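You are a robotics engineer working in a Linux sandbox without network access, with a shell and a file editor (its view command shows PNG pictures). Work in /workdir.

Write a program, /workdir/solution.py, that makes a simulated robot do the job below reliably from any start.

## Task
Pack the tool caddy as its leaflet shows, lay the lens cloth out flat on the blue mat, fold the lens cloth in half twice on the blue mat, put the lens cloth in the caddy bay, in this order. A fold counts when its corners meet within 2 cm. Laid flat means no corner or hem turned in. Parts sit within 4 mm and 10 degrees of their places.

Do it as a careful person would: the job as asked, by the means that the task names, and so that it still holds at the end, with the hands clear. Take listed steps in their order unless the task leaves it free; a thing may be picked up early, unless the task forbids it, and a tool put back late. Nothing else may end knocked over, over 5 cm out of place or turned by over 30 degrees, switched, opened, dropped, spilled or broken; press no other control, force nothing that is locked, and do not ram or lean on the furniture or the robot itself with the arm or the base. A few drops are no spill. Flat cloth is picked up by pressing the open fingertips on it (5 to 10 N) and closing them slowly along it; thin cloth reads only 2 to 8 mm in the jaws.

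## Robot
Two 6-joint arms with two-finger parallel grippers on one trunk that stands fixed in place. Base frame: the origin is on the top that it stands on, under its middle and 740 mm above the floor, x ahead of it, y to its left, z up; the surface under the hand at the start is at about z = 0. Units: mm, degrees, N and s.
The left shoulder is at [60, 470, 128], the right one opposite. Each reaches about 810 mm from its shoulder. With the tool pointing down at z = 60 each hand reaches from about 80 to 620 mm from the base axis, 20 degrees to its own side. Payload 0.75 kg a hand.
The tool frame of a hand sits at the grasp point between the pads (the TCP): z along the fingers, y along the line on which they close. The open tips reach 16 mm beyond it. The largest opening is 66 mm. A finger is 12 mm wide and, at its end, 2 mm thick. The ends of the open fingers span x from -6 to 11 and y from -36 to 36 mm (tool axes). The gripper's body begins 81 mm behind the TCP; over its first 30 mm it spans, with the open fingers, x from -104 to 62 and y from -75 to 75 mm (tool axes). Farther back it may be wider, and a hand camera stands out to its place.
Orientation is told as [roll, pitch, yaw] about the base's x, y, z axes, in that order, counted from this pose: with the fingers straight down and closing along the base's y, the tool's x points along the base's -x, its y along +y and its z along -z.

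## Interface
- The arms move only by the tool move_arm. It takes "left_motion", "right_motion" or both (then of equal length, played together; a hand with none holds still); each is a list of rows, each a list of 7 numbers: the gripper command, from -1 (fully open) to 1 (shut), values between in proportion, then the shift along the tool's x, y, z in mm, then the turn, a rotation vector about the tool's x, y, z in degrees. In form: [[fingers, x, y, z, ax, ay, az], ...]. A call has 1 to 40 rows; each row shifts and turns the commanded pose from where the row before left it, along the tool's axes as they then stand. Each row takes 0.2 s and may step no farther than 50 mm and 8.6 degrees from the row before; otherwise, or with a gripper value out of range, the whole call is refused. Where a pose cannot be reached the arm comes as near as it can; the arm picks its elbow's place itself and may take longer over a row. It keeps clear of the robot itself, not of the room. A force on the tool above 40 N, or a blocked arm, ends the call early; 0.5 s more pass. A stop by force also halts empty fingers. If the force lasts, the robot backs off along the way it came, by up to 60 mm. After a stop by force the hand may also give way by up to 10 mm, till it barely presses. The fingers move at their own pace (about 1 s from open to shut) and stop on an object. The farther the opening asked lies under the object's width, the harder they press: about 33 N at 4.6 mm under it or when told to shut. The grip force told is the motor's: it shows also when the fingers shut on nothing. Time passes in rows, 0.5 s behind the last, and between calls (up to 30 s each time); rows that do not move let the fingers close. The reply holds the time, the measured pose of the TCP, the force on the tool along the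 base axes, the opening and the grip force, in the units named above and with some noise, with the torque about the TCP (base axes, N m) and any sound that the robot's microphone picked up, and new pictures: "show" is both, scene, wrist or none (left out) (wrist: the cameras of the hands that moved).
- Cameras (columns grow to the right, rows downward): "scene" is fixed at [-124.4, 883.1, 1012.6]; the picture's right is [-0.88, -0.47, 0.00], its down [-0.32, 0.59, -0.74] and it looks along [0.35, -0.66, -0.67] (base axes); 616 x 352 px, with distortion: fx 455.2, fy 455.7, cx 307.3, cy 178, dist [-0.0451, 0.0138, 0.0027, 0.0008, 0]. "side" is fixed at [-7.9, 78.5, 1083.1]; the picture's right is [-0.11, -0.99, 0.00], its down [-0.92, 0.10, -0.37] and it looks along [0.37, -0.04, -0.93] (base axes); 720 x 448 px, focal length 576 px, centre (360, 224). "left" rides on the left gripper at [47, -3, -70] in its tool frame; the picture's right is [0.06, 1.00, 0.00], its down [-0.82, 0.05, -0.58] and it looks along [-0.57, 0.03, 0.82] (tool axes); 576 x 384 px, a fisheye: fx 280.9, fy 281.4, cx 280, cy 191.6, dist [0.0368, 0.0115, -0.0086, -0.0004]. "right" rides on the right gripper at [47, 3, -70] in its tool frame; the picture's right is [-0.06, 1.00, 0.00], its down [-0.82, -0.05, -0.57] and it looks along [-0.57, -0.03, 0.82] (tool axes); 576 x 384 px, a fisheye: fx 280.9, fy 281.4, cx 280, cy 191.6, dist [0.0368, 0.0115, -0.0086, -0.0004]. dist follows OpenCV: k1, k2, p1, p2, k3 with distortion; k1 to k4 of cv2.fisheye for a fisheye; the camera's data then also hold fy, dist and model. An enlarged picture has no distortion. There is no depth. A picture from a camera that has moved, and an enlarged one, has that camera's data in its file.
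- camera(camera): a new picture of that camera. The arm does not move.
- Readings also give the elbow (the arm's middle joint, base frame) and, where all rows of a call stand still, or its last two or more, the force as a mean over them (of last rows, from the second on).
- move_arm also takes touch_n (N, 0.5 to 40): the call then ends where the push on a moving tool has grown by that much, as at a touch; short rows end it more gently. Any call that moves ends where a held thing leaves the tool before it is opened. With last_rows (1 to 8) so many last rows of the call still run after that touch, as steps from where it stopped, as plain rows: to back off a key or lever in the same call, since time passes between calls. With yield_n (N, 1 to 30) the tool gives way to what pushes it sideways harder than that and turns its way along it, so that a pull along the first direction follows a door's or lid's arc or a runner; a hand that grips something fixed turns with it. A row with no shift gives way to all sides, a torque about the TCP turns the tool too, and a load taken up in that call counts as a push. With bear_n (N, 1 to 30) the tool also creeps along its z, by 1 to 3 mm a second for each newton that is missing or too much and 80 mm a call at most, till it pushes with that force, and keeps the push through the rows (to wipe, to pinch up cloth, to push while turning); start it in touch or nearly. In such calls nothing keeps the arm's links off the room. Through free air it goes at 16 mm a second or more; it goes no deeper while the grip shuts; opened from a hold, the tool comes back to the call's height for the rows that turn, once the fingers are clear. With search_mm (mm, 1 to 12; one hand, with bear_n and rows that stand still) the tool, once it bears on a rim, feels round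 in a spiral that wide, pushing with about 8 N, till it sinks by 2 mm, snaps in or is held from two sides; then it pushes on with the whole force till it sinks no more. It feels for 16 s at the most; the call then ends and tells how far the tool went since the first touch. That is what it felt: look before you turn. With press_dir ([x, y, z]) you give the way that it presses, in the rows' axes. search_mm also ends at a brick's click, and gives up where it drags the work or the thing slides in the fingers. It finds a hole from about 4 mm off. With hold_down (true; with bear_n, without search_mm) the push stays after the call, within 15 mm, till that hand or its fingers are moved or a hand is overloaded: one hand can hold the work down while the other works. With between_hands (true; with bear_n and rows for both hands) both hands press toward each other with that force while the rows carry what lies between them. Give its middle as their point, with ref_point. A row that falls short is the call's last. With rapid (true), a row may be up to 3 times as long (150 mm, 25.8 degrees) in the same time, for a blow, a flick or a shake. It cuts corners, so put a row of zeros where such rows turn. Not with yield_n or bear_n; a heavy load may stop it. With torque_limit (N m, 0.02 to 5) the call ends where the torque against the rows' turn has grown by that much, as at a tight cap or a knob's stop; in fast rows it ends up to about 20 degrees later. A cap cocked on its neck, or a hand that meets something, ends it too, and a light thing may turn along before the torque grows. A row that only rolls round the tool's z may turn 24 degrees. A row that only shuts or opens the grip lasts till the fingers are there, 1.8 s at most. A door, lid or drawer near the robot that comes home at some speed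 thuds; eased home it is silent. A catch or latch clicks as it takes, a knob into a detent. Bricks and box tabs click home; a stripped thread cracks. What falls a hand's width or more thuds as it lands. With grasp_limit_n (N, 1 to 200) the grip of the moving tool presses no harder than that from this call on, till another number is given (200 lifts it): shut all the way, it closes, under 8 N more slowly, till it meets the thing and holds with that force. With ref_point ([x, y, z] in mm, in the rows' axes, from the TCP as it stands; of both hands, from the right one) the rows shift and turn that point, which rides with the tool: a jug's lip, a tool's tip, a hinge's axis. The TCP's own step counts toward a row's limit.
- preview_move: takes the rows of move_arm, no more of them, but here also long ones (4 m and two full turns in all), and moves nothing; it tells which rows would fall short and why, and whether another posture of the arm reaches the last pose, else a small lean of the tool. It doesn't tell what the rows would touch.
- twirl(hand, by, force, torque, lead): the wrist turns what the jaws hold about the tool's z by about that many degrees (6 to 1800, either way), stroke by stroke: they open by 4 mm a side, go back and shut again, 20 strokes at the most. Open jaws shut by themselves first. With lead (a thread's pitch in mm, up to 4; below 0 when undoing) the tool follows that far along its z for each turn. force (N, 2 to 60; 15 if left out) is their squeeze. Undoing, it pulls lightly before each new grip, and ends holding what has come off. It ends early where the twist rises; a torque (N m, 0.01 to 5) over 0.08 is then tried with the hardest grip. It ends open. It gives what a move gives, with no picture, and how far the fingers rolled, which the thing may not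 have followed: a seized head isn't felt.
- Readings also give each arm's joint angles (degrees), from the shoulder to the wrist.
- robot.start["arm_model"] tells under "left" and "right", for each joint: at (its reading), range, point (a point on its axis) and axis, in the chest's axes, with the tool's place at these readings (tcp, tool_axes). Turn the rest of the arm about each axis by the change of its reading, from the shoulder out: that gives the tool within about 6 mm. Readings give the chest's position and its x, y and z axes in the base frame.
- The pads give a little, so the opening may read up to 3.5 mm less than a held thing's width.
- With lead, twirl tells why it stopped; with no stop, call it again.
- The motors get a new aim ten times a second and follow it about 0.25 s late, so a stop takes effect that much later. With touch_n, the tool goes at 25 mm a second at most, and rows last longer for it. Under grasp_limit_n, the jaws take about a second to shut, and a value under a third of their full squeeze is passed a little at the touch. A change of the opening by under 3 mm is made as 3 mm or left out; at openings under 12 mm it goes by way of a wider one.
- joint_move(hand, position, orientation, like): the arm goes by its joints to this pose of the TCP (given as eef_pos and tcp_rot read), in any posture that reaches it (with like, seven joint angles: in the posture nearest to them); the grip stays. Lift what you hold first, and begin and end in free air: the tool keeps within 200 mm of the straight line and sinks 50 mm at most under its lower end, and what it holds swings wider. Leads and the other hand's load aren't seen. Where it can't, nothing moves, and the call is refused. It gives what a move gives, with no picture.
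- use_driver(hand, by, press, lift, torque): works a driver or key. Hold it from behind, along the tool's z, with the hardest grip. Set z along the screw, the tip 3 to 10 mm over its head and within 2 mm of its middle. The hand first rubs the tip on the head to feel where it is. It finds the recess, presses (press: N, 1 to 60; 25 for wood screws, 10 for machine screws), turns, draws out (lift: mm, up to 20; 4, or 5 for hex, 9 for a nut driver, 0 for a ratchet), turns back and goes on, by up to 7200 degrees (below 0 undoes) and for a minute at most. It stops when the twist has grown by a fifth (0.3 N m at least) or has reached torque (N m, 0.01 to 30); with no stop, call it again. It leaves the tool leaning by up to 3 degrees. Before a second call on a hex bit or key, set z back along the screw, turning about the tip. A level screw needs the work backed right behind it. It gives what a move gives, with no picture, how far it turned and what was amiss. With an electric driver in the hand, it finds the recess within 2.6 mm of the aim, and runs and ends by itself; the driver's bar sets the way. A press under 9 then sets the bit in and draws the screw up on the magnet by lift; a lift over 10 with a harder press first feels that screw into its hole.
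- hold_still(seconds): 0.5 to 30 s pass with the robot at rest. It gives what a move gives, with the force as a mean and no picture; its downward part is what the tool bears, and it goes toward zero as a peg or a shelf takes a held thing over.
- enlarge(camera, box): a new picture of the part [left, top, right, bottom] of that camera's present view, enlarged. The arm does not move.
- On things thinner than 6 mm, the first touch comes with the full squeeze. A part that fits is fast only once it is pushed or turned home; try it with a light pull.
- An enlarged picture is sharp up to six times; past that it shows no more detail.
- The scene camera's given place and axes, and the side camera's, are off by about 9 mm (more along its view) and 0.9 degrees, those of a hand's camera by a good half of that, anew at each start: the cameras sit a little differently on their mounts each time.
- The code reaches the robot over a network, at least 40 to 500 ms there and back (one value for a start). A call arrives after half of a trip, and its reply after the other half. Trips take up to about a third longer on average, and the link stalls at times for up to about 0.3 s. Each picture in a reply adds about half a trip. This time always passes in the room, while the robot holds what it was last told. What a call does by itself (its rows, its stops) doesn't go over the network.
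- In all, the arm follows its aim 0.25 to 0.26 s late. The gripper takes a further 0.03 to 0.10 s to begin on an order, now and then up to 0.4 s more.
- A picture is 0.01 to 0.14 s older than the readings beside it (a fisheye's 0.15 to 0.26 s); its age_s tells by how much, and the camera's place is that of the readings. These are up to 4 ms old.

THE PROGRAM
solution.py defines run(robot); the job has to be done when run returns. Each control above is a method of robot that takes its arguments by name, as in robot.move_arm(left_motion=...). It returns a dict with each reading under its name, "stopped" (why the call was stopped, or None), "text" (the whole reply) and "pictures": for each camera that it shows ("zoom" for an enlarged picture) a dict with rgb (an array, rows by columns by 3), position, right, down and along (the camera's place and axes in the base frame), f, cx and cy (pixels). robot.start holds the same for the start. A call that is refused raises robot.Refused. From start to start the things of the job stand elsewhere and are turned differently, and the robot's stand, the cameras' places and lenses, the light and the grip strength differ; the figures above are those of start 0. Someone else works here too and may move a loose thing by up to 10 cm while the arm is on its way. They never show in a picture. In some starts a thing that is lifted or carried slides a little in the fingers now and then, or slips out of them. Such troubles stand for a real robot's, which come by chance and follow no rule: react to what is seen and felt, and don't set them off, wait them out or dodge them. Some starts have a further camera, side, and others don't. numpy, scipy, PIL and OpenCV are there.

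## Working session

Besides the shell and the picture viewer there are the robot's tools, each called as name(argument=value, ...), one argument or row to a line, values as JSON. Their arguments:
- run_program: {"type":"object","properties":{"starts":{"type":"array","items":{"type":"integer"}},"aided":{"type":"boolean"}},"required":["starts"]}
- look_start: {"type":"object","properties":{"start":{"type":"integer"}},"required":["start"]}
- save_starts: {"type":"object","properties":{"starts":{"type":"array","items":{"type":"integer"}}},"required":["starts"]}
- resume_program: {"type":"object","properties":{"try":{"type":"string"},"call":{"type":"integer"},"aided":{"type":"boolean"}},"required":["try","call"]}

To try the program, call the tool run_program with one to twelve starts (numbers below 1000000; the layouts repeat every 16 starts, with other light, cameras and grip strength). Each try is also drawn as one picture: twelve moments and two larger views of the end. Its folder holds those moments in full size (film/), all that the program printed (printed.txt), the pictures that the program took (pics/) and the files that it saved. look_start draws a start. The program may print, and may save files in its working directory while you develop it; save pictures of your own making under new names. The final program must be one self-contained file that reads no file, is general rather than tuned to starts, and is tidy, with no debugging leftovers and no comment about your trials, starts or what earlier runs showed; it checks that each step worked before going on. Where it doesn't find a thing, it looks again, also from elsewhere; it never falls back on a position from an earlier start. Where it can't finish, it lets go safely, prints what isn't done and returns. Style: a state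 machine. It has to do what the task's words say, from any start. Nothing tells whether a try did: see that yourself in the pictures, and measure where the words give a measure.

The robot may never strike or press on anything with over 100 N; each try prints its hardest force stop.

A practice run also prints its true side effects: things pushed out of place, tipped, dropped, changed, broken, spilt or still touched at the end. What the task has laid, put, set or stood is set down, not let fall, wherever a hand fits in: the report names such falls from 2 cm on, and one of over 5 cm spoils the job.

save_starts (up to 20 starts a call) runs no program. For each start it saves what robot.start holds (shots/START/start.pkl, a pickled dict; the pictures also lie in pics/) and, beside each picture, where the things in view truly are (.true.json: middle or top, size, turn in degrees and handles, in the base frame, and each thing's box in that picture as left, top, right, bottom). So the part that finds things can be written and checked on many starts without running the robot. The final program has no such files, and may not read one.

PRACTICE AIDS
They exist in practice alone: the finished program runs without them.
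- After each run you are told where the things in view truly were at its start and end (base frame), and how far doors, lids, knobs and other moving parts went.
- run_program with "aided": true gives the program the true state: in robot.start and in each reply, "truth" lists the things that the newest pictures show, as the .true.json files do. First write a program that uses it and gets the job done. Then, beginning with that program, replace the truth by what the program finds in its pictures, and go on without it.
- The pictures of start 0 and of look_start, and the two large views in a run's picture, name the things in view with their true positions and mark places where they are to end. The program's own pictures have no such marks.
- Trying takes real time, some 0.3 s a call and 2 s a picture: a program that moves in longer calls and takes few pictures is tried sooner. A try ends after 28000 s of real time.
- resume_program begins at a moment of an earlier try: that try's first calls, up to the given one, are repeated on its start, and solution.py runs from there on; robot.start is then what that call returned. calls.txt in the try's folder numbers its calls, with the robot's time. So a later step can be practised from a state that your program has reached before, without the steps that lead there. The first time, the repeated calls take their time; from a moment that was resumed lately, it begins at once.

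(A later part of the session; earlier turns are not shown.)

```bash
cd /workdir && cat src/g_packing.py
```

```text
# ---------------------------------------------------------------- packing

# The leaflet's steps 2 to 4, each as (kind of part, pocket).
LEAFLET_STEPS = (
    (("black spool", "black spool"), ("red spool", "red spool"), ("tip cleaner", "tip cleaner"),
     ("solder spool", "solder spool")),
    (("flux bottle", "flux bottle"), ("battery", "right battery"), ("battery", "left battery"),
     ("multimeter", "multimeter")),
    (("tip pack", "tip pack"), ("solder pump", "solder pump")),
)
POCKET_DEPTH = FOAM_TOP - POCKET_FLOOR
PADS = frame((3.4, 0, 8))


@dataclass(eq=False)
class Part:
    shape: Shape
    pocket: str
    pose: np.ndarray = None     # None while it is not known where the part is
    score: float = 0.0
    packed: bool = False

    @property
    def body(self):
        return self.shape.hull.placed(self.pose)

    def seats(self):
        """The poses in the caddy's axes in which the part sits as the leaflet shows."""
        return [upright(*POCKETS[self.pocket].middle, yaw - 90, POCKET_FLOOR)
                for yaw in np.arange(0, 360, self.shape.period or 20)]


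@dataclass
class Grasp:
    in_hand: np.ndarray         # the part's pose in the tool's axes
    width: float
    opening: float = 0.0        # of the fingers as they come down
    seat: np.ndarray = None
    edges: tuple = ()           # as the hand's camera saw them when the fingers had shut

    def tool(self, pose):
        return pose @ inverse(self.in_hand)

    @property
    def shortfall(self):
        """How far above the pocket's floor the part still is when the fingertips reach the foam."""
        corners = grid((TIP_FAR[0], TIP_NEAR[0]), (0,), (TIP[2],))
        return max(0.0, POCKET_DEPTH + 0.8 - apply(inverse(self.in_hand), corners)[:, 2].min())

    def play(self, *spread):
        """Covariance in the part's axes, from its freedom between the pads in the tool's axes."""
        moves = np.array([step_between(self.in_hand, PADS @ step(0.01 * axis) @ inverse(PADS) @ self.in_hand) / 0.01
                          for axis in np.diag(spread)])
        return moves.T @ moves


def grasps(shape, lean):
    """The ways of holding a part from above with the fingers leaning so."""
    for yaw in np.arange(0, 360, 90 if shape.period else 15):
        width = shape.size[1 if yaw % 180 == 0 else 0]
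        if width < WIDEST - 10:
            point = about_z(yaw) @ (7 * np.sin(np.radians(lean)), 0, shape.grip_height)
            yield Grasp(inverse(fingers_at(point, yaw, lean)), width)


class Packing:
    """The states that put the parts into their pockets, one after the other, with the right hand."""

    SURVEY = (((150, -250), 70, -25), ((310, -350), 25, -20), ((330, -540), -15, -20), ((520, -540), -10, -10),
              ((660, -470), 0, 0), ((500, -360), 15, -10), ((560, -330), 40, -10), ((620, -600), -30, 0),
              ((640, -420), -40, 5), ((420, -450), -60, -15), ((420, -260), 80, -15), ((230, -330), -20, -20),
              ((90, -200), 110, -20), ((220, -600), -60, -25))
    SURE, LIKELY = 0.75, 0.6
    TAPS = np.vstack([np.zeros(3), ring(1.4, 0, 5), ring(2.6, 0, 8)])

    def __init__(self, place, then):
        self.place, self.arm, self.then = place, place.right, then
        self.parts = [Part(SHAPES[kind], pocket) for parts in LEAFLET_STEPS for kind, pocket in parts]
        self.part = self.grasp = None
        self.proud = 0.0
        self.bias = np.eye(4)
        self.spurned = []           # tool poses that did not get a part picked up
        self.cleared = []           # places on the table from which parts were taken
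        self.tries = Counter()

    # ------------------------------------------------------------ what is where

    @property
    def loose(self):
        return [part for part in self.parts if not part.packed]

    @property
    def filled(self):
        return [part.pocket for part in self.parts if part.packed]

    def bodies(self, but=None):
        return [part.body for part in self.parts if part.pose is not None and part is not but]

    @property
    def fixed(self):
        return self.place.furniture + [CADDY.placed(self.place.caddy)]

    def confirm(self, picture, part):
        """Checks a loose part against a picture, and forgets its place if it is plainly not there."""
        search = Search(picture, part.shape, self.fixed + self.bodies(part))
        if search.marks(part.pose)[1] < 0.75:
            return False
        found = search.fit(levelled(part.pose), ON_TABLE, reaches=(8, 5, 3, 2, 2))
        if found.score < self.SURE:
            found = max(found, search.near(levelled(part.pose)), key=lambda sighting: sighting.score)
        if found.score > self.LIKELY:
            part.pose, part.score = found.pose, max(part.score, found.score)
        elif found.score < 0.35 or part is self.part:
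            part.pose, part.score = None, 0.0
        return found.score > self.LIKELY

    def discover(self, picture):
        """Looks in a picture for the parts whose place is not sure."""
        low, high = (-40, self.place.right_edge), (770, self.place.right_edge + 570)
        shapes = dict.fromkeys(part.shape for part in self.loose if part.score < self.SURE)
        sightings = [(found, shape) for shape in shapes
                     for found in Search(picture, shape, self.fixed).anywhere(low, high)
                     if found.score > self.LIKELY and found.in_view > 0.7]
        for found, shape in sorted(sightings, key=lambda entry: -entry[0].score):
            middle = apply(found.pose, [shape.middle])
            rivals = [part for part in self.loose if part.pose is not None and part.body.distance(middle)[0] < 6]
            part = min((part for part in self.loose if part.shape is shape), key=lambda part: (part not in rivals, part.score))
            if all(other.score < found.score for other in rivals + [part]):
                for other in rivals:
                    other.pose, other.score = None, 0.0
                part.pose, part.score = found.pose, found.score

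    def observe(self, picture):
        """Brings the loose parts up to date. Tells whether the one in work was seen in its place."""
        seen = [part for part in self.loose if part.pose is not None and self.confirm(picture, part)]
        self.discover(picture)
        return self.part in seen

    def see_caddy(self, picture, pose):
        """Fits the caddy, with the part in work at a pose, and notes how far off the tool was reckoned."""
        solids = self.bodies(self.part) + [self.part.shape.hull.placed(pose)]
        fit = self.place.locator.caddy(picture, self.filled, solids, least=25)
        self.bias = picture.tool @ inverse(self.arm.pose)
        for part in self.parts:
            if part.packed:
                part.pose = self.place.caddy @ part.seats()[0]
        return fit

    def see_held(self, picture):
        """Measures how far the part has slid in the fingers. Tells whether it is still held, and upright."""
        grasp = self.grasp
        expected = picture.tool @ grasp.in_hand
        self.see_caddy(picture, expected)
        expected = picture.tool @ grasp.in_hand
        swing = 3.0 if self.part.shape.size[0] > WIDEST else 0.5
        spread = grasp.play(0.7, 0.2, 0.5, 0.2, swing, 0.3) + np.diag([0, 0, 8.0, 0, 0, 0]) ** 2
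        fits = [fit_edges(picture, lambda eye: grasp.edges, expected, spread, raised(expected, -slide),
                          (8, 6, 4, 3, 3), Search(picture, self.part.shape).masked) for slide in (0, 3, 6, 9, 13, 18)]
        fit = max(fits, key=lambda fit: fit.share - 0.04 * np.sqrt(abs(fit.change[2])))
        if fit.share > 0.7 and (fit.change[2] < -1.0 or abs(fit.change[2]) > 2.5 or tilt_of(step(fit.change)) > 2.5):
            grasp.in_hand = inverse(picture.tool) @ fit.pose
        return self.holds and fit.share > 0.6

    def see_swung(self, picture):
        """Finds a part that has turned between the pads."""
        grasp, search = self.grasp, Search(picture, self.part.shape)
        poses = [picture.tool @ PADS @ frame(rotation=about_y(angle)) @ frame((0, 0, slide)) @ inverse(PADS) @ grasp.in_hand
                 for angle in span(48, 12) for slide in (0, 5, 10, 15)]
        fits = [search.fit(pose, grasp.play(2.0, 0.3, 3.0, 0.3, 6.0, 0.5), reaches=(10, 6, 4, 3)) for pose in poses]
        pivot = apply(inverse(grasp.in_hand), PADS[:3, 3])
        best = max(fits, key=lambda found: found.score - apart(apply(found.pose, pivot), apply(picture.tool, PADS[:3, 3])) / 120)
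        grasp.in_hand = inverse(picture.tool) @ best.pose

    @property
    def holds(self):
        return -5 < self.arm.opening - self.grasp.width < 3

    # ------------------------------------------------------------ planning

    def room_for(self, tool, opening, fixed, bodies):
        return min(hand_gap(raised(tool, height), opening, fixed, bodies) for height in (0, 25))

    def best_opening(self, tool, width, fixed, bodies):
        """Cost and width of the opening that best passes between the part and its neighbours."""
        best = (np.inf, width + 16.0)
        for spare in (8, 6, 4):
            if crowding(spare) < best[0]:
                gap = self.room_for(tool, width + 2 * spare, fixed, bodies)
                best = min(best, (crowding(spare) + crowding(gap), width + 2.0 * spare))
        return best

    def best_seat(self, grasp, twist):
        """Cost and pose of the easiest way to seat the part with a grasp."""
        fixed, bodies = self.place.furniture, self.bodies(self.part)
        best = (np.inf, None)
        for seat in self.part.seats():
            tool = raised(grasp.tool(self.place.caddy @ seat), grasp.shortfall)
            if self.arm.at_ease(tool) and self.arm.reaches(raised(tool, 70)) and abs(self.arm.twist(tool)) < 160:
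                gap = self.room_for(tool, grasp.width + 7, fixed, bodies)
                cost = crowding(gap + 2) + 0.01 * abs(self.arm.twist(tool)) + 0.01 * abs(self.arm.twist(tool) - twist)
                best = min(best, (cost, seat), key=lambda entry: entry[0])
        return best

    def plan(self):
        """The easiest grasp that picks the part up where it is and also seats it."""
        fixed, bodies = self.fixed, self.bodies(self.part)
        best = (np.inf, None)
        for lean in sorted(span(36, 6), key=abs):
            picks = []
            for grasp in grasps(self.part.shape, lean):
                tool = grasp.tool(self.part.pose)
                twist = self.arm.twist(tool)
                cost = abs(lean) / 5 + 0.005 * abs(twist) + 0.02 * min(abs(twist - self.arm.joints[5]), 60)
                cost += max(0.0, 15 - self.arm.foot_gap(tool, grasp.width + 16)) / 2
                cost += 5 * sum(np.linalg.norm(step_between(tool, other)) < 28 for other in self.spurned)
                if cost < best[0] and self.arm.at_ease(tool) and abs(twist) < 160:
                    tightness, grasp.opening = self.best_opening(tool, grasp.width, fixed, bodies)
                    picks.append((cost + tightness, grasp, twist))
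            for cost, grasp, twist in sorted(picks, key=lambda entry: entry[0])[:4]:
                if cost < best[0]:
                    seating, grasp.seat = self.best_seat(grasp, twist)
                    best = min(best, (cost + seating, grasp), key=lambda entry: entry[0])
        return best[1] or self.fetching_grasp()

    def fetching_grasp(self):
        """A grasp that cannot seat the part, but with which it can be stood in a better place."""
        for lean in sorted(span(54, 6), key=abs):
            for grasp in grasps(self.part.shape, lean):
                tool = grasp.tool(self.part.pose)
                if self.arm.at_ease(tool) and abs(self.arm.twist(tool)) < 160 and apply(tool, HAND_POINTS)[:, 2].min() > 6:
                    tightness, grasp.opening = self.best_opening(tool, grasp.width, self.fixed, self.bodies(self.part))
                    if tightness < np.inf:
                        return grasp
        return None

    def viewpoint(self):
        """Tool pose a little behind and above the grasp, clear of the part's neighbours."""
        shape, tool = self.part.shape, self.grasp.tool(self.part.pose)
        tops = [body.corners[:, 2].max() + 12 for body in self.bodies() if body.distance(tool[None, :3, 3])[0] < 80]
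        height = max(shape.size[2] + 30, *tops) - shape.grip_height
        poses = (self.arm.eased(moved(tool, height * UP + tool[:3, 0] * (1, 1, 0) * back))
                 for back in (8 + shape.size[0] / 6, 0))
        return max(poses, key=lambda pose: min(10, hand_gap(pose, WIDEST, self.place.furniture)))

    def carrying_path(self, goal):
        """A low way to above the goal that rises over whatever the hand or the part, even if it slid, might touch."""
        arm, in_hand, fixed, bodies = self.arm, self.grasp.in_hand, self.fixed, self.bodies(self.part)

        def clear(tool):
            points = apply(tool @ in_hand, self.part.shape.hull.points)
            return (clearance(points, fixed) > 13 and clearance(points - 8 * UP, bodies) > 13
                    and hand_gap(tool, self.grasp.width, fixed, bodies) > 10)

        def rises(route):
            return np.array([next((rise for rise in range(0, 70, 10) if clear(arm.eased(raised(tool, rise)))), 70)
                             for tool in route])

        ends = [raised(end, 45 - (end @ in_hand)[2, 3]) for end in (arm.pose, goal)]
        best = None
        for route in arm.routes(*ends, 26):
            route = ends[:1] + route
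            needed = rises(route)
            if best is None or needed.max() < best[0].max() - 20:
                best = needed, route
            if best[0].max() < 50:
                break
        needed, route = best
        steps_away = np.abs(np.subtract.outer(*[np.arange(len(route))] * 2))
        heights = (needed - 15 * np.maximum(0, steps_away - 1)).max(1)
        route = [arm.eased(raised(tool, height)) for tool, height in zip(route, heights)]
        return arm.through([raised(arm.pose, 12), route[0], route[0]], 15) + route[1:]

    def over_pocket(self, height):
        """Tool pose that holds the part in line with its pocket, that high above the floor."""
        return inverse(self.bias) @ self.grasp.tool(raised(self.aim, height))

    @property
    def aim(self):
        """Where the part is meant to come down."""
        ahead = self.part.shape.taper * min(4, 1 + 2 * self.tries[self.part.pocket, "regrip"])
        return self.place.caddy @ self.grasp.seat @ frame((ahead, 0, 0))

    @property
    def hover(self):
        return POCKET_DEPTH + 4 + (self.grasp.shortfall > 3)

    @property
    def offset(self):
        """The held part's place with regard to its aim."""
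        return (self.bias @ self.arm.pose @ self.grasp.in_hand - self.aim)[:3, 3]

    # ------------------------------------------------------------ states

    def survey(self):
        self.attempt("survey", 8, "a part for the caddy cannot be found")
        self.part = None
        self.arm.set_opening(WIDEST)
        for (x, y), yaw, ahead in self.SURVEY:
            self.observe(self.place.view(self.arm, gaze((x, y, 0), 330, yaw, ahead)))
            if all(part.score > self.SURE for part in self.loose):
                break
        return self.choose if all(part.pose is not None for part in self.loose) else self.survey

    def choose(self):
        if not self.loose:
            return self.then
        if any(part.pose is None for part in self.loose):
            return self.survey
        self.part = self.loose[0]
        self.attempt(self.part.pocket, 8, f"the {self.part.pocket} could not be packed")
        self.grasp = self.plan()
        if self.grasp is None:
            raise Failed(f"there is no way to pick up the {self.part.pocket}")
        return self.approach

    def approach(self):
        """Looks at the part from close above."""
        tool = self.grasp.tool(self.part.pose)
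        self.arm.set_opening(max(self.grasp.opening, 50))
        self.place.travel(self.arm, self.viewpoint(), look=True)
        if not self.observe(self.place.look(self.arm)) or any(part.pose is None for part in self.loose):
            return self.choose
        self.grasp = self.plan()
        if self.grasp is None or np.linalg.norm(step_between(tool, self.grasp.tool(self.part.pose))) > 25:
            return self.choose
        return self.take

    def take(self):
        """Brings the fingers down round the part, checks that it is between them, and shuts them."""
        place, arm, part, grasp = self.place, self.arm, self.part, self.grasp
        tool = grasp.tool(part.pose)
        arm.set_opening(grasp.opening)
        over = arm.eased(raised(tool, part.shape.size[2] - part.shape.grip_height + 12))
        if not place.move(arm, arm.eased(raised(tool, arm.pose[2, 3] - tool[2, 3])), over, over, tool, pace=12, look=True):
            return self.back_off
        found = Search(place.look(arm), part.shape).fit(part.pose, ON_TABLE / 4, reaches=(14, 10, 6, 4, 3, 3))
        if found.score < 0.5:
            return self.back_off
        part.pose = found.pose
        place.settle(arm, grasp.tool(part.pose), across=1.5, along=1.5, angle=2.0, tries=2)
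        grasp.in_hand = inverse(arm.pose) @ part.pose
        grasp.in_hand[1, 3] = 0
        place.grip([arm], 0, look=True)
        self.cleared.append(part.pose[:2, 3])
        return self.feel if self.holds else self.back_off

    def feel(self):
        """Measures how the part sits between the shut fingers."""
        grasp, picture = self.grasp, self.place.look(self.arm)
        search = Search(picture, self.part.shape)
        found = search.fit(picture.tool @ grasp.in_hand, grasp.play(1.5, 0.8, 1.0, 0.6, 1.0, 1.2),
                           reaches=(12, 8, 6, 4, 3, 3))
        if found.score > 0.5:
            grasp.in_hand = inverse(picture.tool) @ found.pose
        grasp.edges = search.trace(picture.tool @ grasp.in_hand)
        if grasp.seat is None:
            self.cleared.append(self.cleared[-1] + 90 * unit(self.arm.shoulder[:2] - self.cleared[-1]))
            return self.set_down
        return self.carry

    def back_off(self):
        """Opens the fingers and lifts them clear."""
        self.spurned.append(self.grasp.tool(self.part.pose))
        self.place.grip([self.arm], self.grasp.opening, 1)
        self.place.move(self.arm, self.arm.eased(raised(self.arm.pose, 70)), pace=15)
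        return self.choose

    def carry(self):
        place, arm = self.place, self.arm
        self.bias = np.eye(4)
        goal = self.over_pocket(0)
        place.follow({arm: self.carrying_path(moved(goal, -20 * goal[:3, 0]))}, look=True)
        return self.align if self.holds and self.see_held(place.look(arm)) else self.set_down

    def set_down(self):
        """Stands a part that cannot be seated as it is held on the table again, to take it anew."""
        place, arm, part, grasp = self.place, self.arm, self.part, self.grasp
        if not self.holds:
            return self.release
        place.move(arm, arm.eased(raised(arm.pose, max(0.0, 57 - (arm.pose @ grasp.in_hand)[2, 3]))), pace=12, look=True)
        self.see_swung(place.look(arm))
        fixed, bodies, opening = self.fixed, self.bodies(part), grasp.width + 12

        def cost(pose):
            tool = grasp.tool(pose)
            if not arm.at_ease(tool) or abs(arm.twist(tool)) > 160 or apply(tool, HAND_POINTS)[:, 2].min() < 0:
                return np.inf
            gaps = self.room_for(tool, opening, fixed, bodies), clearance(part.shape.hull.placed(pose).points, fixed + bodies)
            return crowding(min(gaps) / 3) + abs(apart(pose[:3, 3], arm.shoulder) - 380) / 50 + abs(arm.twist(tool)) / 60

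        pose = min((upright(*spot, yaw) for spot in self.cleared for yaw in range(0, 360, 30)), key=cost)
        tool = grasp.tool(pose)
        place.follow({arm: self.carrying_path(tool)})
        place.move(arm, raised(tool, 14), pace=12)
        place.move(arm, raised(tool, -10), pace=4, free=False, touch_n=7)
        place.grip([arm], opening)
        place.move(arm, arm.eased(raised(tool, 80)), pace=12)
        part.pose = pose
        return self.choose

    def align(self):
        """Holds the part just over its pocket."""
        place, arm = self.place, self.arm
        self.attempt((self.part.pocket, "align"), 6, f"the {self.part.pocket} does not go into its pocket")
        place.move(arm, self.over_pocket(max(self.hover, self.offset[2])), self.over_pocket(self.hover),
                   pace=10, look=True)
        for _ in range(3):
            if not self.holds or not self.see_held(place.look(arm)):
                return self.set_down
            far_off = np.hypot(*self.offset[:2]) > 2
            place.settle(arm, self.over_pocket(self.hover), across=0.5, along=1.5, angle=0.5, tries=3)
            if not far_off:
                break
        return self.insert

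    def insert(self):
        """Lowers the part into its pocket. Where it meets the foam, it is tried again a little aside."""
        place, arm = self.place, self.arm
        entry = POCKET_DEPTH - np.clip(8 / arm.stiffness, 3.5, 5.5)
        place.move(arm, self.over_pocket(entry), pace=3, free=False)
        for aside in self.TAPS:
            if not self.holds:
                return self.release
            if self.offset[2] < POCKET_DEPTH - 2:
                return self.sink
            over = moved(self.over_pocket(self.hover), aside)
            place.move(arm, raised(arm.pose, self.hover - self.offset[2]), over, over, over,
                       moved(self.over_pocket(entry), aside), pace=3, free=False)
            if not aside.any() and self.has_slid():
                break
        return self.withdraw

    def has_slid(self):
        before = self.grasp.in_hand
        self.see_held(self.place.look(self.arm))
        return self.grasp.in_hand is not before

    def sink(self):
        """Lowers the part until it stands on the pocket's floor, or the fingertips reach the foam."""
        place, arm, grasp = self.place, self.arm, self.grasp
        unguided = self.aim[:3, 0] * bool(self.part.shape.taper)
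        for beyond in (-0.5, 2.0):
            shift = (grasp.shortfall - beyond - self.offset[2]) * UP - (self.offset @ unguided) * unguided
            place.move(arm, moved(arm.pose, shift), pace=3, free=False)
            if not self.holds or self.offset[2] < grasp.shortfall + 2.3:
                return self.release
        self.has_slid()
        allowed = 2.3 if self.tries[self.part.pocket, "align"] < 2 else 5.0
        return self.release if self.offset[2] < grasp.shortfall + allowed else self.withdraw

    def withdraw(self):
        self.place.move(self.arm, raised(self.arm.pose, self.hover + 3 - self.offset[2]), pace=4, free=False)
        return self.align

    def release(self):
        """Lets the part go, and looks from above whether it is in its pocket."""
        place, arm, part, grasp = self.place, self.arm, self.part, self.grasp
        felt_home = self.holds and self.offset[2] < 2.3
        place.grip([arm], grasp.width + 7, 2)
        clear = raised(arm.pose, part.shape.size[2] - part.shape.grip_height + 15)
        place.move(arm, arm.eased(clear), pace=12, free=False)
        arm.set_opening(WIDEST)
        over = self.over_pocket(0)
        back = moved(over, over[:3, 0] * (1, 1, 0) * 30)
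        place.move(arm, arm.eased(raised(clear, max(0, 115 - clear[2, 3]))), arm.eased(raised(back, 135 - back[2, 3])),
                   look=True)
        picture = place.look(arm)
        place.calibration.loosen("caddy", (1.0, 1.0, 0.3))
        self.see_caddy(picture, place.caddy @ grasp.seat)
        part.pose = place.caddy @ grasp.seat
        like_foam = part.shape.colour == "dark"
        if not (felt_home and like_foam or Search(picture, part.shape, self.bodies(part)).seated(part.pose)):
            return self.lost
        part.packed = felt_home
        return self.choose if felt_home else self.press_home

    def press_home(self):
        """Feels with the fingertips how high the part's top is, and rubs it home if it stands proud."""
        place, arm, part, grasp = self.place, self.arm, self.part, self.grasp
        width = max(8.0, grasp.width - 14)
        arm.set_opening(width)
        tool = grasp.tool(part.pose)
        tips = apply(tool, np.array([TIP_NEAR, TIP_FAR] * 2) * (1, 0, 1) + grid((0,), (-width / 2, width / 2), (0, 0)))
        top = POCKET_FLOOR + part.shape.top(apply(inverse(part.pose), tips))
        touch = inverse(self.bias) @ raised(tool, top - tips[:, 2].min())
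        press = raised(touch, -np.clip(5 / arm.stiffness, 1.5, 4.0))
        place.move(arm, raised(touch, arm.pose[2, 3] - touch[2, 3]), raised(touch, 12), pace=15)
        place.move(arm, raised(press, 1), pace=3, free=False)
        for x, y in ((5, 0), (9, 0), (0, 0), (-5, 0), (0, 2.5), (0, -2.5), (5, 0), (0, 0)):
            if arm.pose[2, 3] - touch[2, 3] > 2.0:
                place.move(arm, moved(press, part.pose[:3, :3] @ (x, y, 0)), pace=2.5, free=False)
        self.proud = arm.pose[2, 3] - touch[2, 3]
        part.packed = self.proud < 3.0
        place.move(arm, raised(touch, 25), pace=10, free=False)
        return self.choose if part.packed else self.regrip

    def regrip(self):
        """Takes a part that stands proud in its pocket out again."""
        place, arm, grasp = self.place, self.arm, self.grasp
        tool = self.over_pocket(max(grasp.shortfall, min(self.proud, POCKET_DEPTH)))
        self.tries[self.part.pocket, "regrip"] += 1
        place.grip([arm], grasp.width + 8, 1)
        place.move(arm, raised(tool, 15), tool, pace=6, free=False)
        place.grip([arm], 0)
        if not self.holds:
            return self.release
        grasp.in_hand = inverse(self.bias @ arm.pose) @ raised(self.part.pose, self.proud)
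        place.move(arm, raised(arm.pose, 25), pace=6, free=False, look=True)
        return self.feel

    def lost(self):
        self.part.pose, self.part.score = None, 0.0
        return self.choose

    def attempt(self, what, most, complaint):
        self.tries[what] += 1
        if self.tries[what] > most:
            raise Failed(complaint)


def crowding(gap):
    """Cost of passing something that closely."""
    return np.inf if gap < 0.5 else 0.3 * max(0.0, 8 - gap) ** 2
```

```bash
cd /workdir && ls runs/048_start94/pics | tail -22 | tr '\n' ' '; cat m.py; sed -n 1,179p src/e_parts.py | sed -n 60,179p
```

```text
121_right.json 121_right.png 122_right.json 122_right.png 123_right.json 123_right.png 124_right.json 124_right.png 125_right.json 125_right.png 127_right.json 127_right.png 128_right.json 128_right.png 129_right.json 129_right.png 132_right.json 132_right.png 134_right.json 134_right.png 135_right.json 135_right.png """m.py cols width run:call[:cam] ... -> tmp/a.png"""
import sys,pic
L={}; ims=[]; lab=[]
for a in sys.argv[3:]:
    run,n,*cam=a.split(':')
    if run not in L: L[run]=pic.load(run)
    for c,p in L[run][1][int(n)-1][2]['pictures'].items():
        if not cam or c.startswith(cam[0]): ims.append(pic.rgb(p)); lab.append(a.replace('_start','/'))
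pic.sheet(ims,'tmp/a.png',int(sys.argv[1]),int(sys.argv[2]),lab)
        sight = unit(self.middle - eye)
        across = unit(np.cross(sight, (0.6, 0.8, 0.01)))
        steps_across = span(np.linalg.norm(self.size) / 2 + 7, np.sqrt(self.size[0] * self.size[1]) / 12)
        targets = self.middle + grid(steps_across, steps_across) @ [across, np.cross(sight, across)]
        targets = targets[np.isfinite(self.hull.entry(eye, targets, 6))]
        entries = np.array([solid.entry(eye, targets) for solid, _ in self.pieces])
        share = entries.min(0)
        hit = np.isfinite(share)
        points = eye + share[hit, None] * (targets[hit] - eye)
        shown = np.array([colour for _, colour in self.pieces])[entries.argmin(0)[hit]]
        marks = [(points[shown == colour], picture.colours[colour], 3.0 if colour == self.colour else 1.0)
                 for colour in dict.fromkeys(colour for _, colour in self.pieces) if colour]
        marks.append((targets[np.isinf(self.hull.entry(eye, targets, 1.0))], picture.colours[self.colour], -3.0))
        return [mark for mark in marks if len(mark[0])]


SHAPES = {
    "black spool": Shape([(drum((16, 0), (16, 34)), "dark")], (32, 32, 34), 0, 17),
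    "red spool": Shape([(drum((16, 0), (16, 34)), "red"), (disc(4.7, 34), "")], (32, 32, 34), 0, 17),
    "solder spool": Shape([(disc(20.1, 29.9), "blue"), (disc(4.7, 30), ""), (disc(20.1, 0), "blue"),
                           (drum((17.4, 0.1), (17.4, 29.8)), "")], (40, 40, 30), 0, 15),
    "tip cleaner": Shape([(disc(15, 27.8), "yellow"), (drum((19, 0), (19, 27.5)), "plain")], (38, 38, 28), 0, 14, 1),
    "flux bottle": Shape([(drum((7.7, 53), (7.7, 64.8), (1.9, 77.5)), "red"),
                          (drum((14.2, 0), (14.2, 44.2), (7.7, 53)), "light")], (28, 28, 78), 0, 26),
    "battery": Shape([(rounded_block(16.8, 25.9, 45, 1.7), "orange"), (disc(3.7, 48, y=-6.4), ""),
                      (disc(3.7, 48, y=6.4), "")], (17, 26, 48), 180, 24),
    "multimeter": Shape([(rounded_block(84.3, 50, 26, 3.6), "yellow"),
                         (patch((-38.5, 38.5), (-19.8, 19.8), 26), "plain"),
                         (patch((-35.5, -4.7), (-15.3, 15.3), 26.1), "light"),
                         (disc(12, 29, x=17), "dark")], (84, 50, 29), 360, 14),
    "tip pack": Shape([(rounded_block(27.6, 23.8, 34.2, 1.5), "purple")], (28, 24, 34), 180, 17),
    "solder pump": Shape([(rod(10.5, (11.3, -48.2), (11.3, 49.8), sides=8), "green"),
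                          (rod(10.5, (7.2, 49.8), (1.7, 70.3)), "light"),
                          (rod(10.5, (2.5, -64.6), (2.5, -48.2), sides=8), ""),
                          (rod(10.5, (7.5, -70), (7.5, -64.6)), "dark")], (140, 21, 21), 360, 5, taper=0.7),
}
ON_TABLE = np.diag([4.0, 4.0, 1.0, 0.4, 0.4, 8.0]) ** 2


@dataclass
class Sighting:
    pose: np.ndarray
    score: float            # 1 if colours and edges are all as they should be
    in_view: float          # share of the part that nothing hid


class Search:
    """Looks for one kind of part in one picture, in which some solids may hide it."""

    def __init__(self, picture, shape, solids=()):
        self.picture, self.shape, self.solids = picture, shape, solids
        self.eye = picture.camera[:3, 3]

    def masked(self, points):
        return ~self.picture.shows(points) | hidden_by(self.solids, self.eye, points)

    def marks(self, pose):
        """The marks that can be seen with the part at a pose, and their share of all."""
        marks = self.shape.marks(self.picture, apply(inverse(pose), self.eye))
        seen = ~self.masked(apply(pose, np.vstack([points for points, _, _ in marks])))
        seen = np.split(seen, np.cumsum([len(points) for points, _, _ in marks])[:-1])
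        return [(points[free], image, weight) for (points, image, weight), free in zip(marks, seen)], seen[0].mean()

    def fit(self, expected, spread, start=None, reaches=(5, 3, 2, 2)):
        """The part, fitted by its edges."""
        if not self.shape.period:
            unturned = np.array([1, 1, 1, 1, 1, 0.01])
            spread = spread * np.outer(unturned, unturned)
        fit = fit_edges(self.picture, self.shape.edges, expected, spread, start, reaches, self.masked)
        marks, in_view = self.marks(fit.pose)
        return Sighting(fit.pose, 0.65 * best_pose(self.picture, [fit.pose], marks)[1] + 0.35 * fit.share, in_view)

    def trace(self, pose):
        """The part's clear edges just as the picture has them, as points and tangents in its axes."""
        local = inverse(self.picture.camera) @ pose
        eye = inverse(local)[:3, 3]
        points, tangents = self.shape.edges(eye)
        across = unit(np.cross(tangents, points - eye))
        pixels = self.picture.pixels(apply(local, points))
        per_mm = self.picture.pixels(apply(local, points + across)) - pixels
        offsets, strength = self.picture.find_edges(pixels, unit(per_mm), 6)
        clear = (strength > 8) & ~self.masked(apply(pose, points))
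        return (points + across * (offsets / np.linalg.norm(per_mm, axis=1))[:, None])[clear], tangents[clear]

    def seated(self, seat):
        """Whether the part shows above the foam as it does in its seat."""
        spread = np.diag([0.7, 0.7, 0.3, 0.3, 0.3, 1.0 if self.shape.period else 0.01]) ** 2
        fit = fit_edges(self.picture, self.shape.edges, seat, spread, None, (5, 4, 3, 3),
                        lambda points: self.masked(points) | (points[:, 2] < FOAM_TOP + 1))
        points, image, _ = self.marks(fit.pose)[0][0]
        points = points[apply(fit.pose, points)[:, 2] > FOAM_TOP + 1]
        coloured = len(points) and best_pose(self.picture, [fit.pose], [(points, image, 1.0)])[1] > 0.72
        return fit.share > 0.3 if self.shape.colour == "dark" else fit.share > 0.42 and coloured

    def _shifted(self, pose, *grids):
        """Score and pose of the best match among level shifts, each grid a (reach, spacing)."""
        marks = self.marks(pose)[0]
        for reach, spacing in grids:
            shifts = level(grid(span(reach, spacing), span(reach, spacing)), 0)
            pose, score = best_pose(self.picture, [moved(pose, shift) for shift in shifts], marks)
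        return score, pose

    def near(self, pose, turns=(0,)):
        """The part near a pose, at the best of some turns."""
        score, pose = self._shifted(pose, (30, 6))
        tries = [self._shifted(pose @ frame(rotation=about_z(angle)), (6, 3), (1.5, 1.5))
                 for angle in (turns if score > 0.35 else turns[:1])]
        tries.sort(key=lambda entry: -entry[0])
        return max((self.fit(turned, ON_TABLE) for _, turned in tries[:4]), key=lambda found: found.score)

    def anywhere(self, low, high, count=4):
        """Sightings of what looks most like the part in a region of the table."""
        def allowed(points):
            feet = level(points, 10)
            return ~self.masked(points) & np.all([solid.distance(feet) > 0 for solid in self.solids], axis=0)

        turns = {0: (0,), 180: np.arange(0, 180, 15), 360: (0, -4, 4)}[self.shape.period]
        marks = self.shape.marks(self.picture, 2000 * UP)
        poses = find_flat(self.picture, marks, self.shape.yaws, low, high, 4.0, count, allowed)
        return [self.near(pose, turns) for pose in poses if best_pose(self.picture, [pose], marks[:1])[1] > 0.25]
```

```bash
cd /workdir && python3 m.py 2 700 048_start94:93 048_start94:94 048_start94:1 048_start94:5; grep -n "right battery\|battery" runs/048_start94/say.txt | head
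```

```text
92:[92] choose right battery at [ 636.8 -437.4    0.6] yaw -83 lean 6 open 42 t=258 cpu=0.1
94:[93] approach right battery at [ 636.8 -437.4    0.6] yaw -83 lean 6 open 42 t=264 cpu=0.1
95:[93] choose right battery at [ 636.8 -437.4    0.6] yaw -83 lean 6 open 42 t=264 cpu=0.1
97:[94] approach right battery at [ 636.8 -437.4    0.6] yaw -83 lean 6 open 42 t=266 cpu=0.1
98:[94] choose right battery at [ 636.8 -437.4    0.6] yaw -83 lean 6 open 42 t=266 cpu=0.1
100:[95] approach right battery at [ 636.8 -437.4    0.6] yaw -83 lean 6 open 42 t=269 cpu=0.1
101:[95] choose right battery at [ 636.8 -437.4    0.6] yaw -83 lean 6 open 42 t=269 cpu=0.1
103:[96] approach right battery at [ 636.8 -437.4    0.6] yaw -83 lean 6 open 42 t=272 cpu=0.1
104:[96] choose right battery at [ 636.8 -437.4    0.6] yaw -83 lean 6 open 42 t=272 cpu=0.1
106:[97] approach right battery at [ 636.8 -437.4    0.6] yaw -83 lean 6 open 42 t=274 cpu=0.1
```

View /workdir/tmp/a.png

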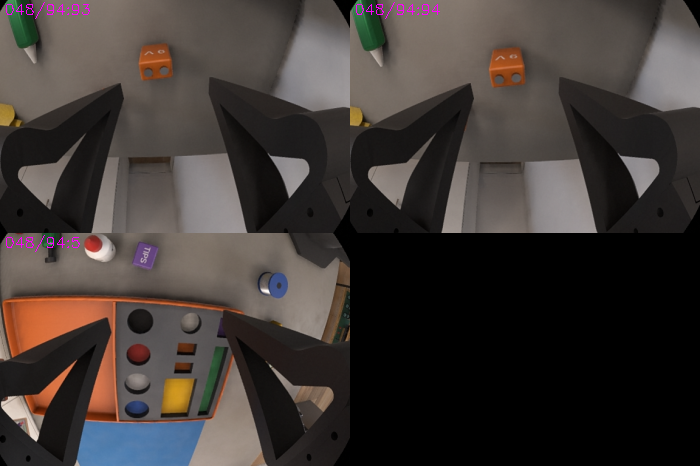

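```bash
cd /workdir && cat pic.py | head -60; cat src/f_workplace.py; cat dev/log.py | head -70
```

```text
import sys,glob,pickle,os,cv2,numpy as np
def load(run,rgb=True):
    """start, calls, notes; pictures get 'file' and (lazily) 'rgb'"""
    d=run if os.path.isdir(run) else 'runs/'+run
    st,calls,notes=pickle.load(open(d+'/log.pkl','rb'))
    files={}
    for f in sorted(glob.glob(d+'/pics/*.png'),key=lambda f:int(os.path.basename(f).split('_')[0])):
        n,cam=os.path.basename(f)[:-4].split('_',1); files.setdefault(cam,[]).append(f)
    need={}
    for c in calls:
        for cam,p in c[2]['pictures'].items(): need.setdefault(cam,[]).append(p)
    for cam,ps in need.items():
        for p,f in zip(ps,files[cam][-len(ps):]): p['file']=f
    return st,calls,notes
def rgb(p):
    if not isinstance(p['rgb'],np.ndarray): p['rgb']=cv2.imread(p['file'])[...,::-1].copy()
    return p['rgb']
def sheet(ims,out,cols,width,labels=None):
    cell=width//cols; rs=[cv2.resize(i,(cell,int(i.shape[0]*cell/i.shape[1])),interpolation=cv2.INTER_AREA if cell<i.shape[1] else cv2.INTER_CUBIC) for i in ims]
    rows=[]
    for k in range(0,len(rs),cols):
        h=max(i.shape[0] for i in rs[k:k+cols]); row=np.zeros((h,cell*cols,3),np.uint8)
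        for j,i in enumerate(rs[k:k+cols]):
            row[:i.shape[0],j*cell:(j+1)*cell]=i
            if labels: cv2.putText(row,str(labels[k+j]),(j*cell+4,14),0,0.5,(255,0,255),1)
        rows.append(row)
    cv2.imwrite(out,np.vstack(rows)[...,::-1])
if __name__=='__main__':   # pic.py run cols width sel...   sel: N | A-B | cam:A-B
    out='tmp/a.png'
    if os.path.exists(out): os.remove(out)
    st,calls,notes=load(sys.argv[1]); ims=[];lab=[]
    for s in sys.argv[4:]:
        cam,_,s=s.rpartition(':'); a,_,b=s.partition('-')
        for n in range(int(a),min(int(b or a),len(calls))+1):
            for c,p in calls[n-1][2]['pictures'].items():
                if not cam or c in cam.split(','): ims.append(rgb(p)); lab.append(f'{n} {c}')
    print(len(ims),'pictures'); sheet(ims,out,int(sys.argv[2]),int(sys.argv[3]),lab)


# ---------------------------------------------------------------- getting ready

# The leaflet's stand and the wall, in the axes of the caddy, which stands in front of them.
WALL = block((382, 500), (-900, 1200), (0, 900), 500)
LEAFLET = Solid(np.vstack([grid((196, 390), (-192, 235), (0,)), grid((348, 390), (-192, 235), (258,))]), 500)
ARM_FOOT = [Solid(np.vstack([ring(radius, 0, 16), ring(radius, height, 16)]), 500)
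            for radius, height in ((106, 12), (72, 230))]
CADDY = block(*zip(-CADDY_HALF, CADDY_HALF), (0, RIM_TOP), 500)
ROUND_BAY = [block(xs, ys, (0, RIM_TOP), 500) for xs, ys in (((-178, 7), (-106, 106)), ((173, 178), (-106, 106)),
                                                             ((7, 173), (101, 106)), ((7, 173), (-106, -101)))]


class Workplace(Body):
    """The robot at its table: it finds caddy and mat there, and calibrates its arms by them."""

    TRAVEL = 130.0          # the tool passes over everything on the table at this height
    CADDY_VIEWS = ((260, 100, -10, 10), (260, -20, -10, -10), (260, 60, 5, -15), (220, 140, -25, 0),
                   (220, -60, -20, 0), (200, 10, -25, 15))
    MAT_VIEWS = ((380, -40, -20, 0), (330, -100, -15, 10), (330, 20, -15, -10), (300, -60, 0, -15),
                 (300, -140, -25, 0))

    def __init__(self, robot):
        super().__init__(robot)
        self.locator = Locator(self.calibration)
        self.backdrop, self.right_edge = [], None

    @property
    def caddy(self):
        return self.calibration.place("caddy")

    @property
    def mat(self):
        return self.calibration.place("mat")

    @property
    def furniture(self):
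        """The backdrop and the feet of the arms."""
        return self.backdrop + [solid.placed(frame(arm.shoulder * (1, 1, 0)))
                                for arm in (self.left, self.right) for solid in ARM_FOOT]

    def travel(self, arm, pose, look=False, pace=40.0, height=TRAVEL):
        """Swings the hand to a pose, over the things on the table."""
        ends = [raised(end, max(0.0, height - end[2, 3])) for end in (arm.pose, pose)]
        swing = max(arm.routes(*ends, pace),
                    key=lambda route: min(25, *(clearance(apply(tool, HAND_POINTS), self.backdrop) for tool in route)))
        path = arm.line(arm.pose, ends[0], pace / 2) + swing
        return self.follow({arm: path + arm.line(ends[1], pose, pace / 2)}, look)

    def park(self, arm):
        self.travel(arm, hand_pose(arm.shoulder * (1, 0.92, 0) + (240, 0, 210), 0))

    def make_room(self, arm, point):
        """Takes the other hand out of the way of one that is to work at a point."""
        other = self.left if arm is self.right else self.right
        if abs(other.tip[1] - point[1]) < 300:
            self.travel(other, hand_pose((260, point[1] + np.sign(other.shoulder[1]) * 340, 190), 0))

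    def view(self, arm, pose):
        self.travel(arm, pose, look=True, height=min(self.TRAVEL, max(pose[2, 3], arm.pose[2, 3])))
        return self.look(arm)

    def views(self, arm, poses):
        """Pictures from those of the poses that the arm reaches."""
        return (self.view(arm, pose) for pose in poses if arm.reaches(pose))

    def calibrate_right(self):
        arm = self.right
        sweep = [gaze((330, y, 20), 400, yaw, -15) for y, yaw in ((-140, 50), (-20, 70), (-330, 15), (-140, 100))]
        if not any(self.locator.find_caddy(picture) for picture in self.views(arm, sweep)):
            raise Failed("the caddy was not found")
        pockets = apply(self.caddy, (-85, 0, 20))
        fits = [self.locator.caddy(picture)
                for picture in self.views(arm, [gaze(pockets, *view) for view in self.CADDY_VIEWS])]
        sweep = [gaze((370, y, 0), 420, yaw, -5) for y, yaw in ((140, 70), (200, 90), (40, 50))]
        if not any(self.locator.find_mat(picture) for picture in self.views(arm, sweep)):
            raise Failed("the mat was not found")
        for picture in self.views(arm, [gaze(self.mat[:3, 3], 330, 50, -10)]):
            self.locator.mat(picture)
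        if sum(map(bool, fits)) < 3 or not self.find_fingers(arm):
            raise Failed("the right arm could not be calibrated")

    def calibrate_left(self):
        poses = [gaze(self.mat[:3, 3], *view) for view in self.MAT_VIEWS]
        fits = [self.locator.mat(picture) for picture in self.views(self.left, poses)]
        if sum(map(bool, fits)) < 3 or not self.find_fingers(self.left):
            raise Failed("the left arm could not be calibrated")

    def find_fingers(self, arm):
        """Looks at the fingers against the mat."""
        bearing = heading(self.mat[:3, 3] - arm.shoulder)
        spot = self.mat[:3, 3] - about_z(bearing) @ (60, 0, 0)
        poses = [gaze(spot, 200, bearing, ahead, slant=34) for ahead in range(0, 31, 5)]
        pose = next(filter(arm.reaches, poses), poses[-1])
        fits = []
        for width in (24, WIDEST):
            arm.set_opening(width)
            self.travel(arm, pose, height=pose[2, 3])
            self.wait(arm, 4, look=True)
            fits.append(self.locator.fingers(self.look(arm)))
        return any(fits)

    def get_ready(self):
        self.park(self.left)
        self.calibrate_right()
        self.backdrop = [solid.placed(self.caddy) for solid in (LEAFLET, WALL)]
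        self.right_edge = self.caddy[1, 3] - 470
        self.park(self.right)
        self.calibrate_left()
        self.park(self.left)
import pickle, time, base64, traceback
LOG={}
def say(*a):
    if 'f' not in LOG: LOG['f']=open('say.txt','w')
    print('[%d]'%len(LOG['robot'].calls),*a,file=LOG['f'],flush=True)
class Logged:
    def __init__(self, robot):
        self._robot=robot; self.start=robot.start; self.Refused=robot.Refused; self.calls=[]; self.notes=[]
    def __getattr__(self, name):
        def call(**kw):
            r=getattr(self._robot,name)(**kw)
            slim=dict(r); slim['pictures']={k:{**v,'rgb':int(v['rgb'].sum())} for k,v in r.get('pictures',{}).items()}
            self.calls.append((name,kw,slim))
            if r.get('stopped') or 'out of reach' in r['text']: say('  call',name,'stopped:',(r['stopped'] or 'OUT OF REACH')[:90])
            return r
        return call
    def note(self,*a): self.notes.append((len(self.calls),)+a)
    def save(self):
        pickle.dump((dict(self.start),self.calls,self.notes),open('log.pkl','wb'))
def snapshot(body):
    return dict(room=(body.right_edge,), cal=body.calibration.__dict__, arms={a.side:(a.aim,a.grip,a.friction.__dict__) for a in (body.left,body.right)})
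def restore(robot,snap):
    body=Workplace.__new__(Workplace); body.robot=robot; body.reply=robot.start
    body.calibration=Calibration.__new__(Calibration); body.calibration.__dict__.update(snap['cal'])
    body.left,body.right=(Arm(robot,body.calibration,s) for s in ('left','right'))
    for a in (body.left,body.right):
        a.aim,a.grip,f=snap['arms'][a.side]; a.friction.__dict__.update(f); a.lost=False
    body.locator=Locator(body.calibration)
    body.backdrop=[s.placed(body.caddy) for s in (LEAFLET,WALL)]; body.right_edge=body.caddy[1,3]-470
    return body
def snap(body,tag=''):
    body.robot.note('snap',pickle.dumps(snapshot(body))); pass
def begin(robot):
    if 'SNAPS' in globals(): return restore(robot,pickle.loads(base64.b64decode(SNAPS[min(SNAPS,key=lambda t:abs(t-robot.start['time_s']))])))
    w=Workplace(robot); w.get_ready(); snap(w); return w
def shot(w,box=None,cam='side'):
    r=w.robot.enlarge(camera=cam,box=box) if box else w.robot.camera(camera=cam)
    c=truth(r,'lens cloth')
    if c: print(' [%d]'%len(w.robot.calls),' '.join('%d,%d,%d'%tuple(p) for p in c[0]['own_corners']),c[0]['lies_open'],int(c[0]['top_z']))
    return c[0] if c else None
def truth(reply,name):
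    return [t for t in (reply.get('truth') or []) if t['name']==name]
def run(robot):
    np.set_printoptions(suppress=True,precision=2,linewidth=200)
    robot=LOG['robot']=Logged(robot)
    try: trial(robot)
    except Exception: say(traceback.format_exc()); print(traceback.format_exc()[-300:])
    finally: robot.save()
```

```bash
cd /workdir && grep -n "def hidden_by" -A14 src/*.py; grep -n "def entry" -A14 src/*.py; grep -n "def shows" -A14 src/*.py; grep -n "def look" -B1 -A16 src/c_robot.py; grep -n "survey\|score" runs/048_start94/say.txt | head -20 | cut -c1-200; cat dev/full.py | head -80
```

```text
src/a_geometry.py:208:def hidden_by(solids, eye, points, margin=1.0):
src/a_geometry.py-209-    """Which of the points lie behind any of the solids."""
src/a_geometry.py-210-    return np.any([np.zeros(len(points), bool)] + [solid.hides(eye, points, margin) for solid in solids], axis=0)
src/a_geometry.py:171:    def entry(self, eye, points, margin=0.0):
src/a_geometry.py-172-        """Share of the way from the eye to each point at which the body is met, or inf."""
src/a_geometry.py-173-        depth = self.planes[:, :3] @ eye + self.planes[:, 3] - margin
src/a_geometry.py-174-        rate = (points - eye) @ self.planes[:, :3].T
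src/a_geometry.py-175-        share = -depth / np.where(np.abs(rate) < 1e-9, 1e-9, rate)
src/a_geometry.py-176-        first = np.where(rate <= -1e-9, share, 0.0).max(1)
src/a_geometry.py-177-        last = np.where(rate > -1e-9, share, np.inf).min(1)
src/a_geometry.py-178-        return np.where(first < last, first, np.inf)
src/a_geometry.py-179-
src/a_geometry.py-180-    def hides(self, eye, points, margin=0.0):
src/a_geometry.py-181-        return self.entry(eye, points, margin) < 1
src/a_geometry.py-182-
src/a_geometry.py-183-    def distance(self, points):
src/a_geometry.py-184-        """Distance of points from the body, never overstated; below zero inside."""
src/a_geometry.py-185-        return (points @ self.planes[:, :3].T + self.planes[:, 3]).max(1)
src/b_vision.py:99:    def shows(self, points, margin=2.5):
src/b_vision.py-100-        """Whether points are in the picture and not behind the hand's own fingers."""
src/b_vision.py-101-        points = np.asarray(points, float)
src/b_vision.py-102-        seen = self.within(self.project(points))
src/b_vision.py-103-        to_tool = inverse(self.tool)
src/b_vision.py-104-        eye, local = apply(to_tool, self.camera[:3, 3]), apply(to_tool, points[seen])
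src/b_vision.py-105-        free = np.ones(len(local), bool)
src/b_vision.py-106-        for sign in (-1, 1):
src/b_vision.py-107-            flip, shift = np.array([1, sign, 1]), np.array([0, self.opening / 2, 0])
src/b_vision.py-108-            for solid in FINGER:
src/b_vision.py-109-                free &= ~solid.hides(eye * flip - shift, local * flip - shift, margin)
src/b_vision.py-110-        seen[seen] = free
src/b_vision.py-111-        return seen
src/b_vision.py-112-
src/b_vision.py-113-    def find_edges(self, pixels, normals, reach):
442-
443:    def look(self, arm):
444-        """A picture from the arm's camera, with the arm at rest."""
445-        while arm.side not in self.reply.get("pictures", ()) or self.reply is self.robot.start:
446-            self.wait(arm, look=True)
447-        picture = arm.picture(self.reply)
448-        self.reply = {**self.reply, "pictures": {name: data for name, data in self.reply["pictures"].items()
449-                                                 if name != arm.side}}
450-        return picture
6:[30] survey None  t=113 cpu=3.8
def spy(cls,name,show):
    f=getattr(cls,name)
    def g(self,*a,**k):
        r=f(self,*a,**k)
        try: show(self,r,*a)
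        except Exception: say('spy',name,traceback.format_exc()[-200:])
        return r
    g.__name__=name; setattr(cls,name,g)
def ints(v): return ','.join('%d'%round(x) for x in np.ravel(v))
def true_cloth(w):
    for name,kw,r in LOG['robot'].calls[::-1][:3]:
        c=truth(r,'lens cloth')
        if c:
            maty=round((w.mat[1,3]-40)/50)*50+40; C=apply(w.mat@inverse(upright(370,maty)),np.array(c[0]['own_corners'],float))
            return C,c[0]['lies_open'],c[0]['top_z']
def cloth_line(w):
    t=true_cloth(w); return '' if t is None else ' '.join(ints(p) for p in t[0])+' open %.2f top %d'%t[1:]
def held_line(p,r,picture):
    g=p.grasp; say('    held in_hand',(inverse(PADS)@g.in_hand)[:3,3].round(1),g.in_hand[:3,2].round(3),'open',p.arm.opening,'off',p.offset.round(1))
    LOG['robot'].note('held',p.part.pocket,picture.tool,picture.camera,g.in_hand.copy())
spy(Packing,'see_held',held_line)
spy(Packing,'see_caddy',lambda p,r,*a:say('    caddy',r and (r.matches,round(r.share,2),r.change.round(1)),'bias',((p.bias@p.arm.pose)-p.arm.pose)[:3,3].round(1)))
spy(Packing,'observe',lambda p,r,*a:say('    seen',r,' '.join('%.2f'%q.score for q in p.loose)))
spy(Body,'settle',lambda b,r,arm,pose:say('    settle',r,(arm.pose-pose)[:3,3].round(1),step_between(arm.pose,pose)[3:].round(1)))
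spy(Cloth,'overview',lambda c,o,*a:(say('  overview area %.3f in view %.2f'%(o.area/CLOTH**2,o.in_view),'| true',cloth_line(c.place)),LOG['robot'].note('outline',o.points.astype(np.float32),true_cloth(c.place))))
spy(Pinch,'fitted',lambda q,r,*a:say('    fitted',r if r is None else (r.anchor-q.anchor)[:2].round(1),'G%.0f aside %.0f'%(q.depth,q.aside)))
spy(Hands,'plan',lambda h,r,*a:say('  plan',r,r is not None and [(x.arm.side[0],x.side,int(x.lean)) for x in h.holds.values()]))
spy(Hands,'press',lambda h,r,st,*a:say('    press',*['%s F%s off %s tilt %s'%(a.side[0],ints(a.force),(a.pose-h.holds[a].pose(s))[:3,3].round(1),step_between(h.holds[a].pose(s),a.pose)[3:5].round(1)) for a,(s,) in st.items()]))
spy(Hands,'pinch',lambda h,r,ps:say('    pinch',*['%s at %s G%d o%.1f'%(a.side[0],ints(p.anchor),p.depth,a.opening) for a,p in ps.items()]))
def lead_line(h,r,tracks,*a):
    if 'pictures' in h.place.reply and h.place.reply['pictures'] or len(next(iter(tracks.values())))==1 and next(iter(tracks.values()))[0].point[2]>200:
        say('    lead',*['%s %s o%.1f F%s'%(a.side[0],ints(a.tip),a.opening,ints(a.force)) for a in tracks],'|',cloth_line(h.place) if h.place.reply['pictures'] else '')
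spy(Hands,'lead',lead_line)
def drive(w,p,c,state):
    while state:
        name=state.__name__; owner=state.__self__; t0=time.process_time()
        if owner is c or name=='choose': w.robot.note('state',name); snap(w)
        if owner is c: say('>>',name)
        try: state=state()
        except Failed as e:
            say('FAILED',e); print('FAILED',e)
            if owner is c and name=='turn_over' and c.outline.area>0.88*CLOTH**2: state=c.fold_once; continue
            if owner is c: break
            w.grip([w.right],WIDEST); w.park(w.right); state=c.find; continue
        g=p.grasp; extra=''
        if owner is p:
            if name in('choose','approach') and g and p.part and p.part.pose is not None:
                T=g.tool(p.part.pose); extra=f'at {p.part.pose[:3,3].round(1)} yaw {yaw_of(T@frame(rotation=POINTING_DOWN)):.0f} lean {180-tilt_of(T):.0f} open {g.opening:.0f}'
            if name in('align','insert','sink'): extra=f'off {p.offset.round(1)} F {p.arm.force}'
            if name=='press_home': extra=f'proud {p.proud:.1f}'
            say(name,p.part and p.part.pocket,extra,'t=%d cpu=%.1f'%(w.reply['time_s'],time.process_time()-t0))
        else:
            if name=='inspect': extra='area %.3f '%(c.outline.area/CLOTH**2)+'lacking %.1f at %s'%(c.lacking,ints(c.flaw))
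            if name in('check_first_fold','check_second_fold'): extra='shape %s %.1f %s'%(ints(c.shape[0][:2,3]),yaw_of(c.shape[0]),(2*c.shape[1]).round(1))
            say('<<',name,extra,'t=%d cpu=%.1f'%(w.reply['time_s'],time.process_time()-t0))
            if name in globals().get('STOP',()): break
    print({k if isinstance(k,str) else k[0]+'*':v for k,v in (p.tries+c.tries).items() if v>1},int(w.reply['time_s']))
def setup(robot):
    w=begin(robot); p=Packing(w,None); c=Cloth(w,p); p.then=c.find
    if 'FROM' in globals():
        for part in p.parts: part.packed,part.pose=True,w.caddy@part.seats()[0]
        c.hands=Hands(w,w.furniture+[s.placed(w.caddy) for s in ROUND_BAY]+[block((-200,200),(MAT_HALF+15,500),(0,12),500).placed(w.mat)],p.bodies())
    return w,p,c
def trial(robot):
    w,p,c=setup(robot); state=p.survey
    if 'FROM' in globals():
        state=getattr(c,FROM)
        if FROM=='lift': c.overview(c.on_mat(-20,-15),3)
        if FROM=='fold_twice':
            state=c.check_first_fold; w.look(w.left); C=true_cloth(w)[0]; c.lower=upright(*(C[0]+C[1])[:2]/2,heading(C[1]-C[0])+90)
    drive(w,p,c,state)
def why(h,r,*choices):
    if r is not None: return
    for tracks in choices:
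        for arm,track in tracks.items():
            for side in (1,-1):
                out=[]
                for st in track:
                    ok=[(lean,Hold(arm,side,lean).pose(st)) for lean in span(40,4)]; ok=[(l,P) for l,P in ok if arm.at_ease(P) and abs(arm.twist(P))<163]
                    good=[l for l,P in ok if h._room(arm,[st],[P])>7]
```

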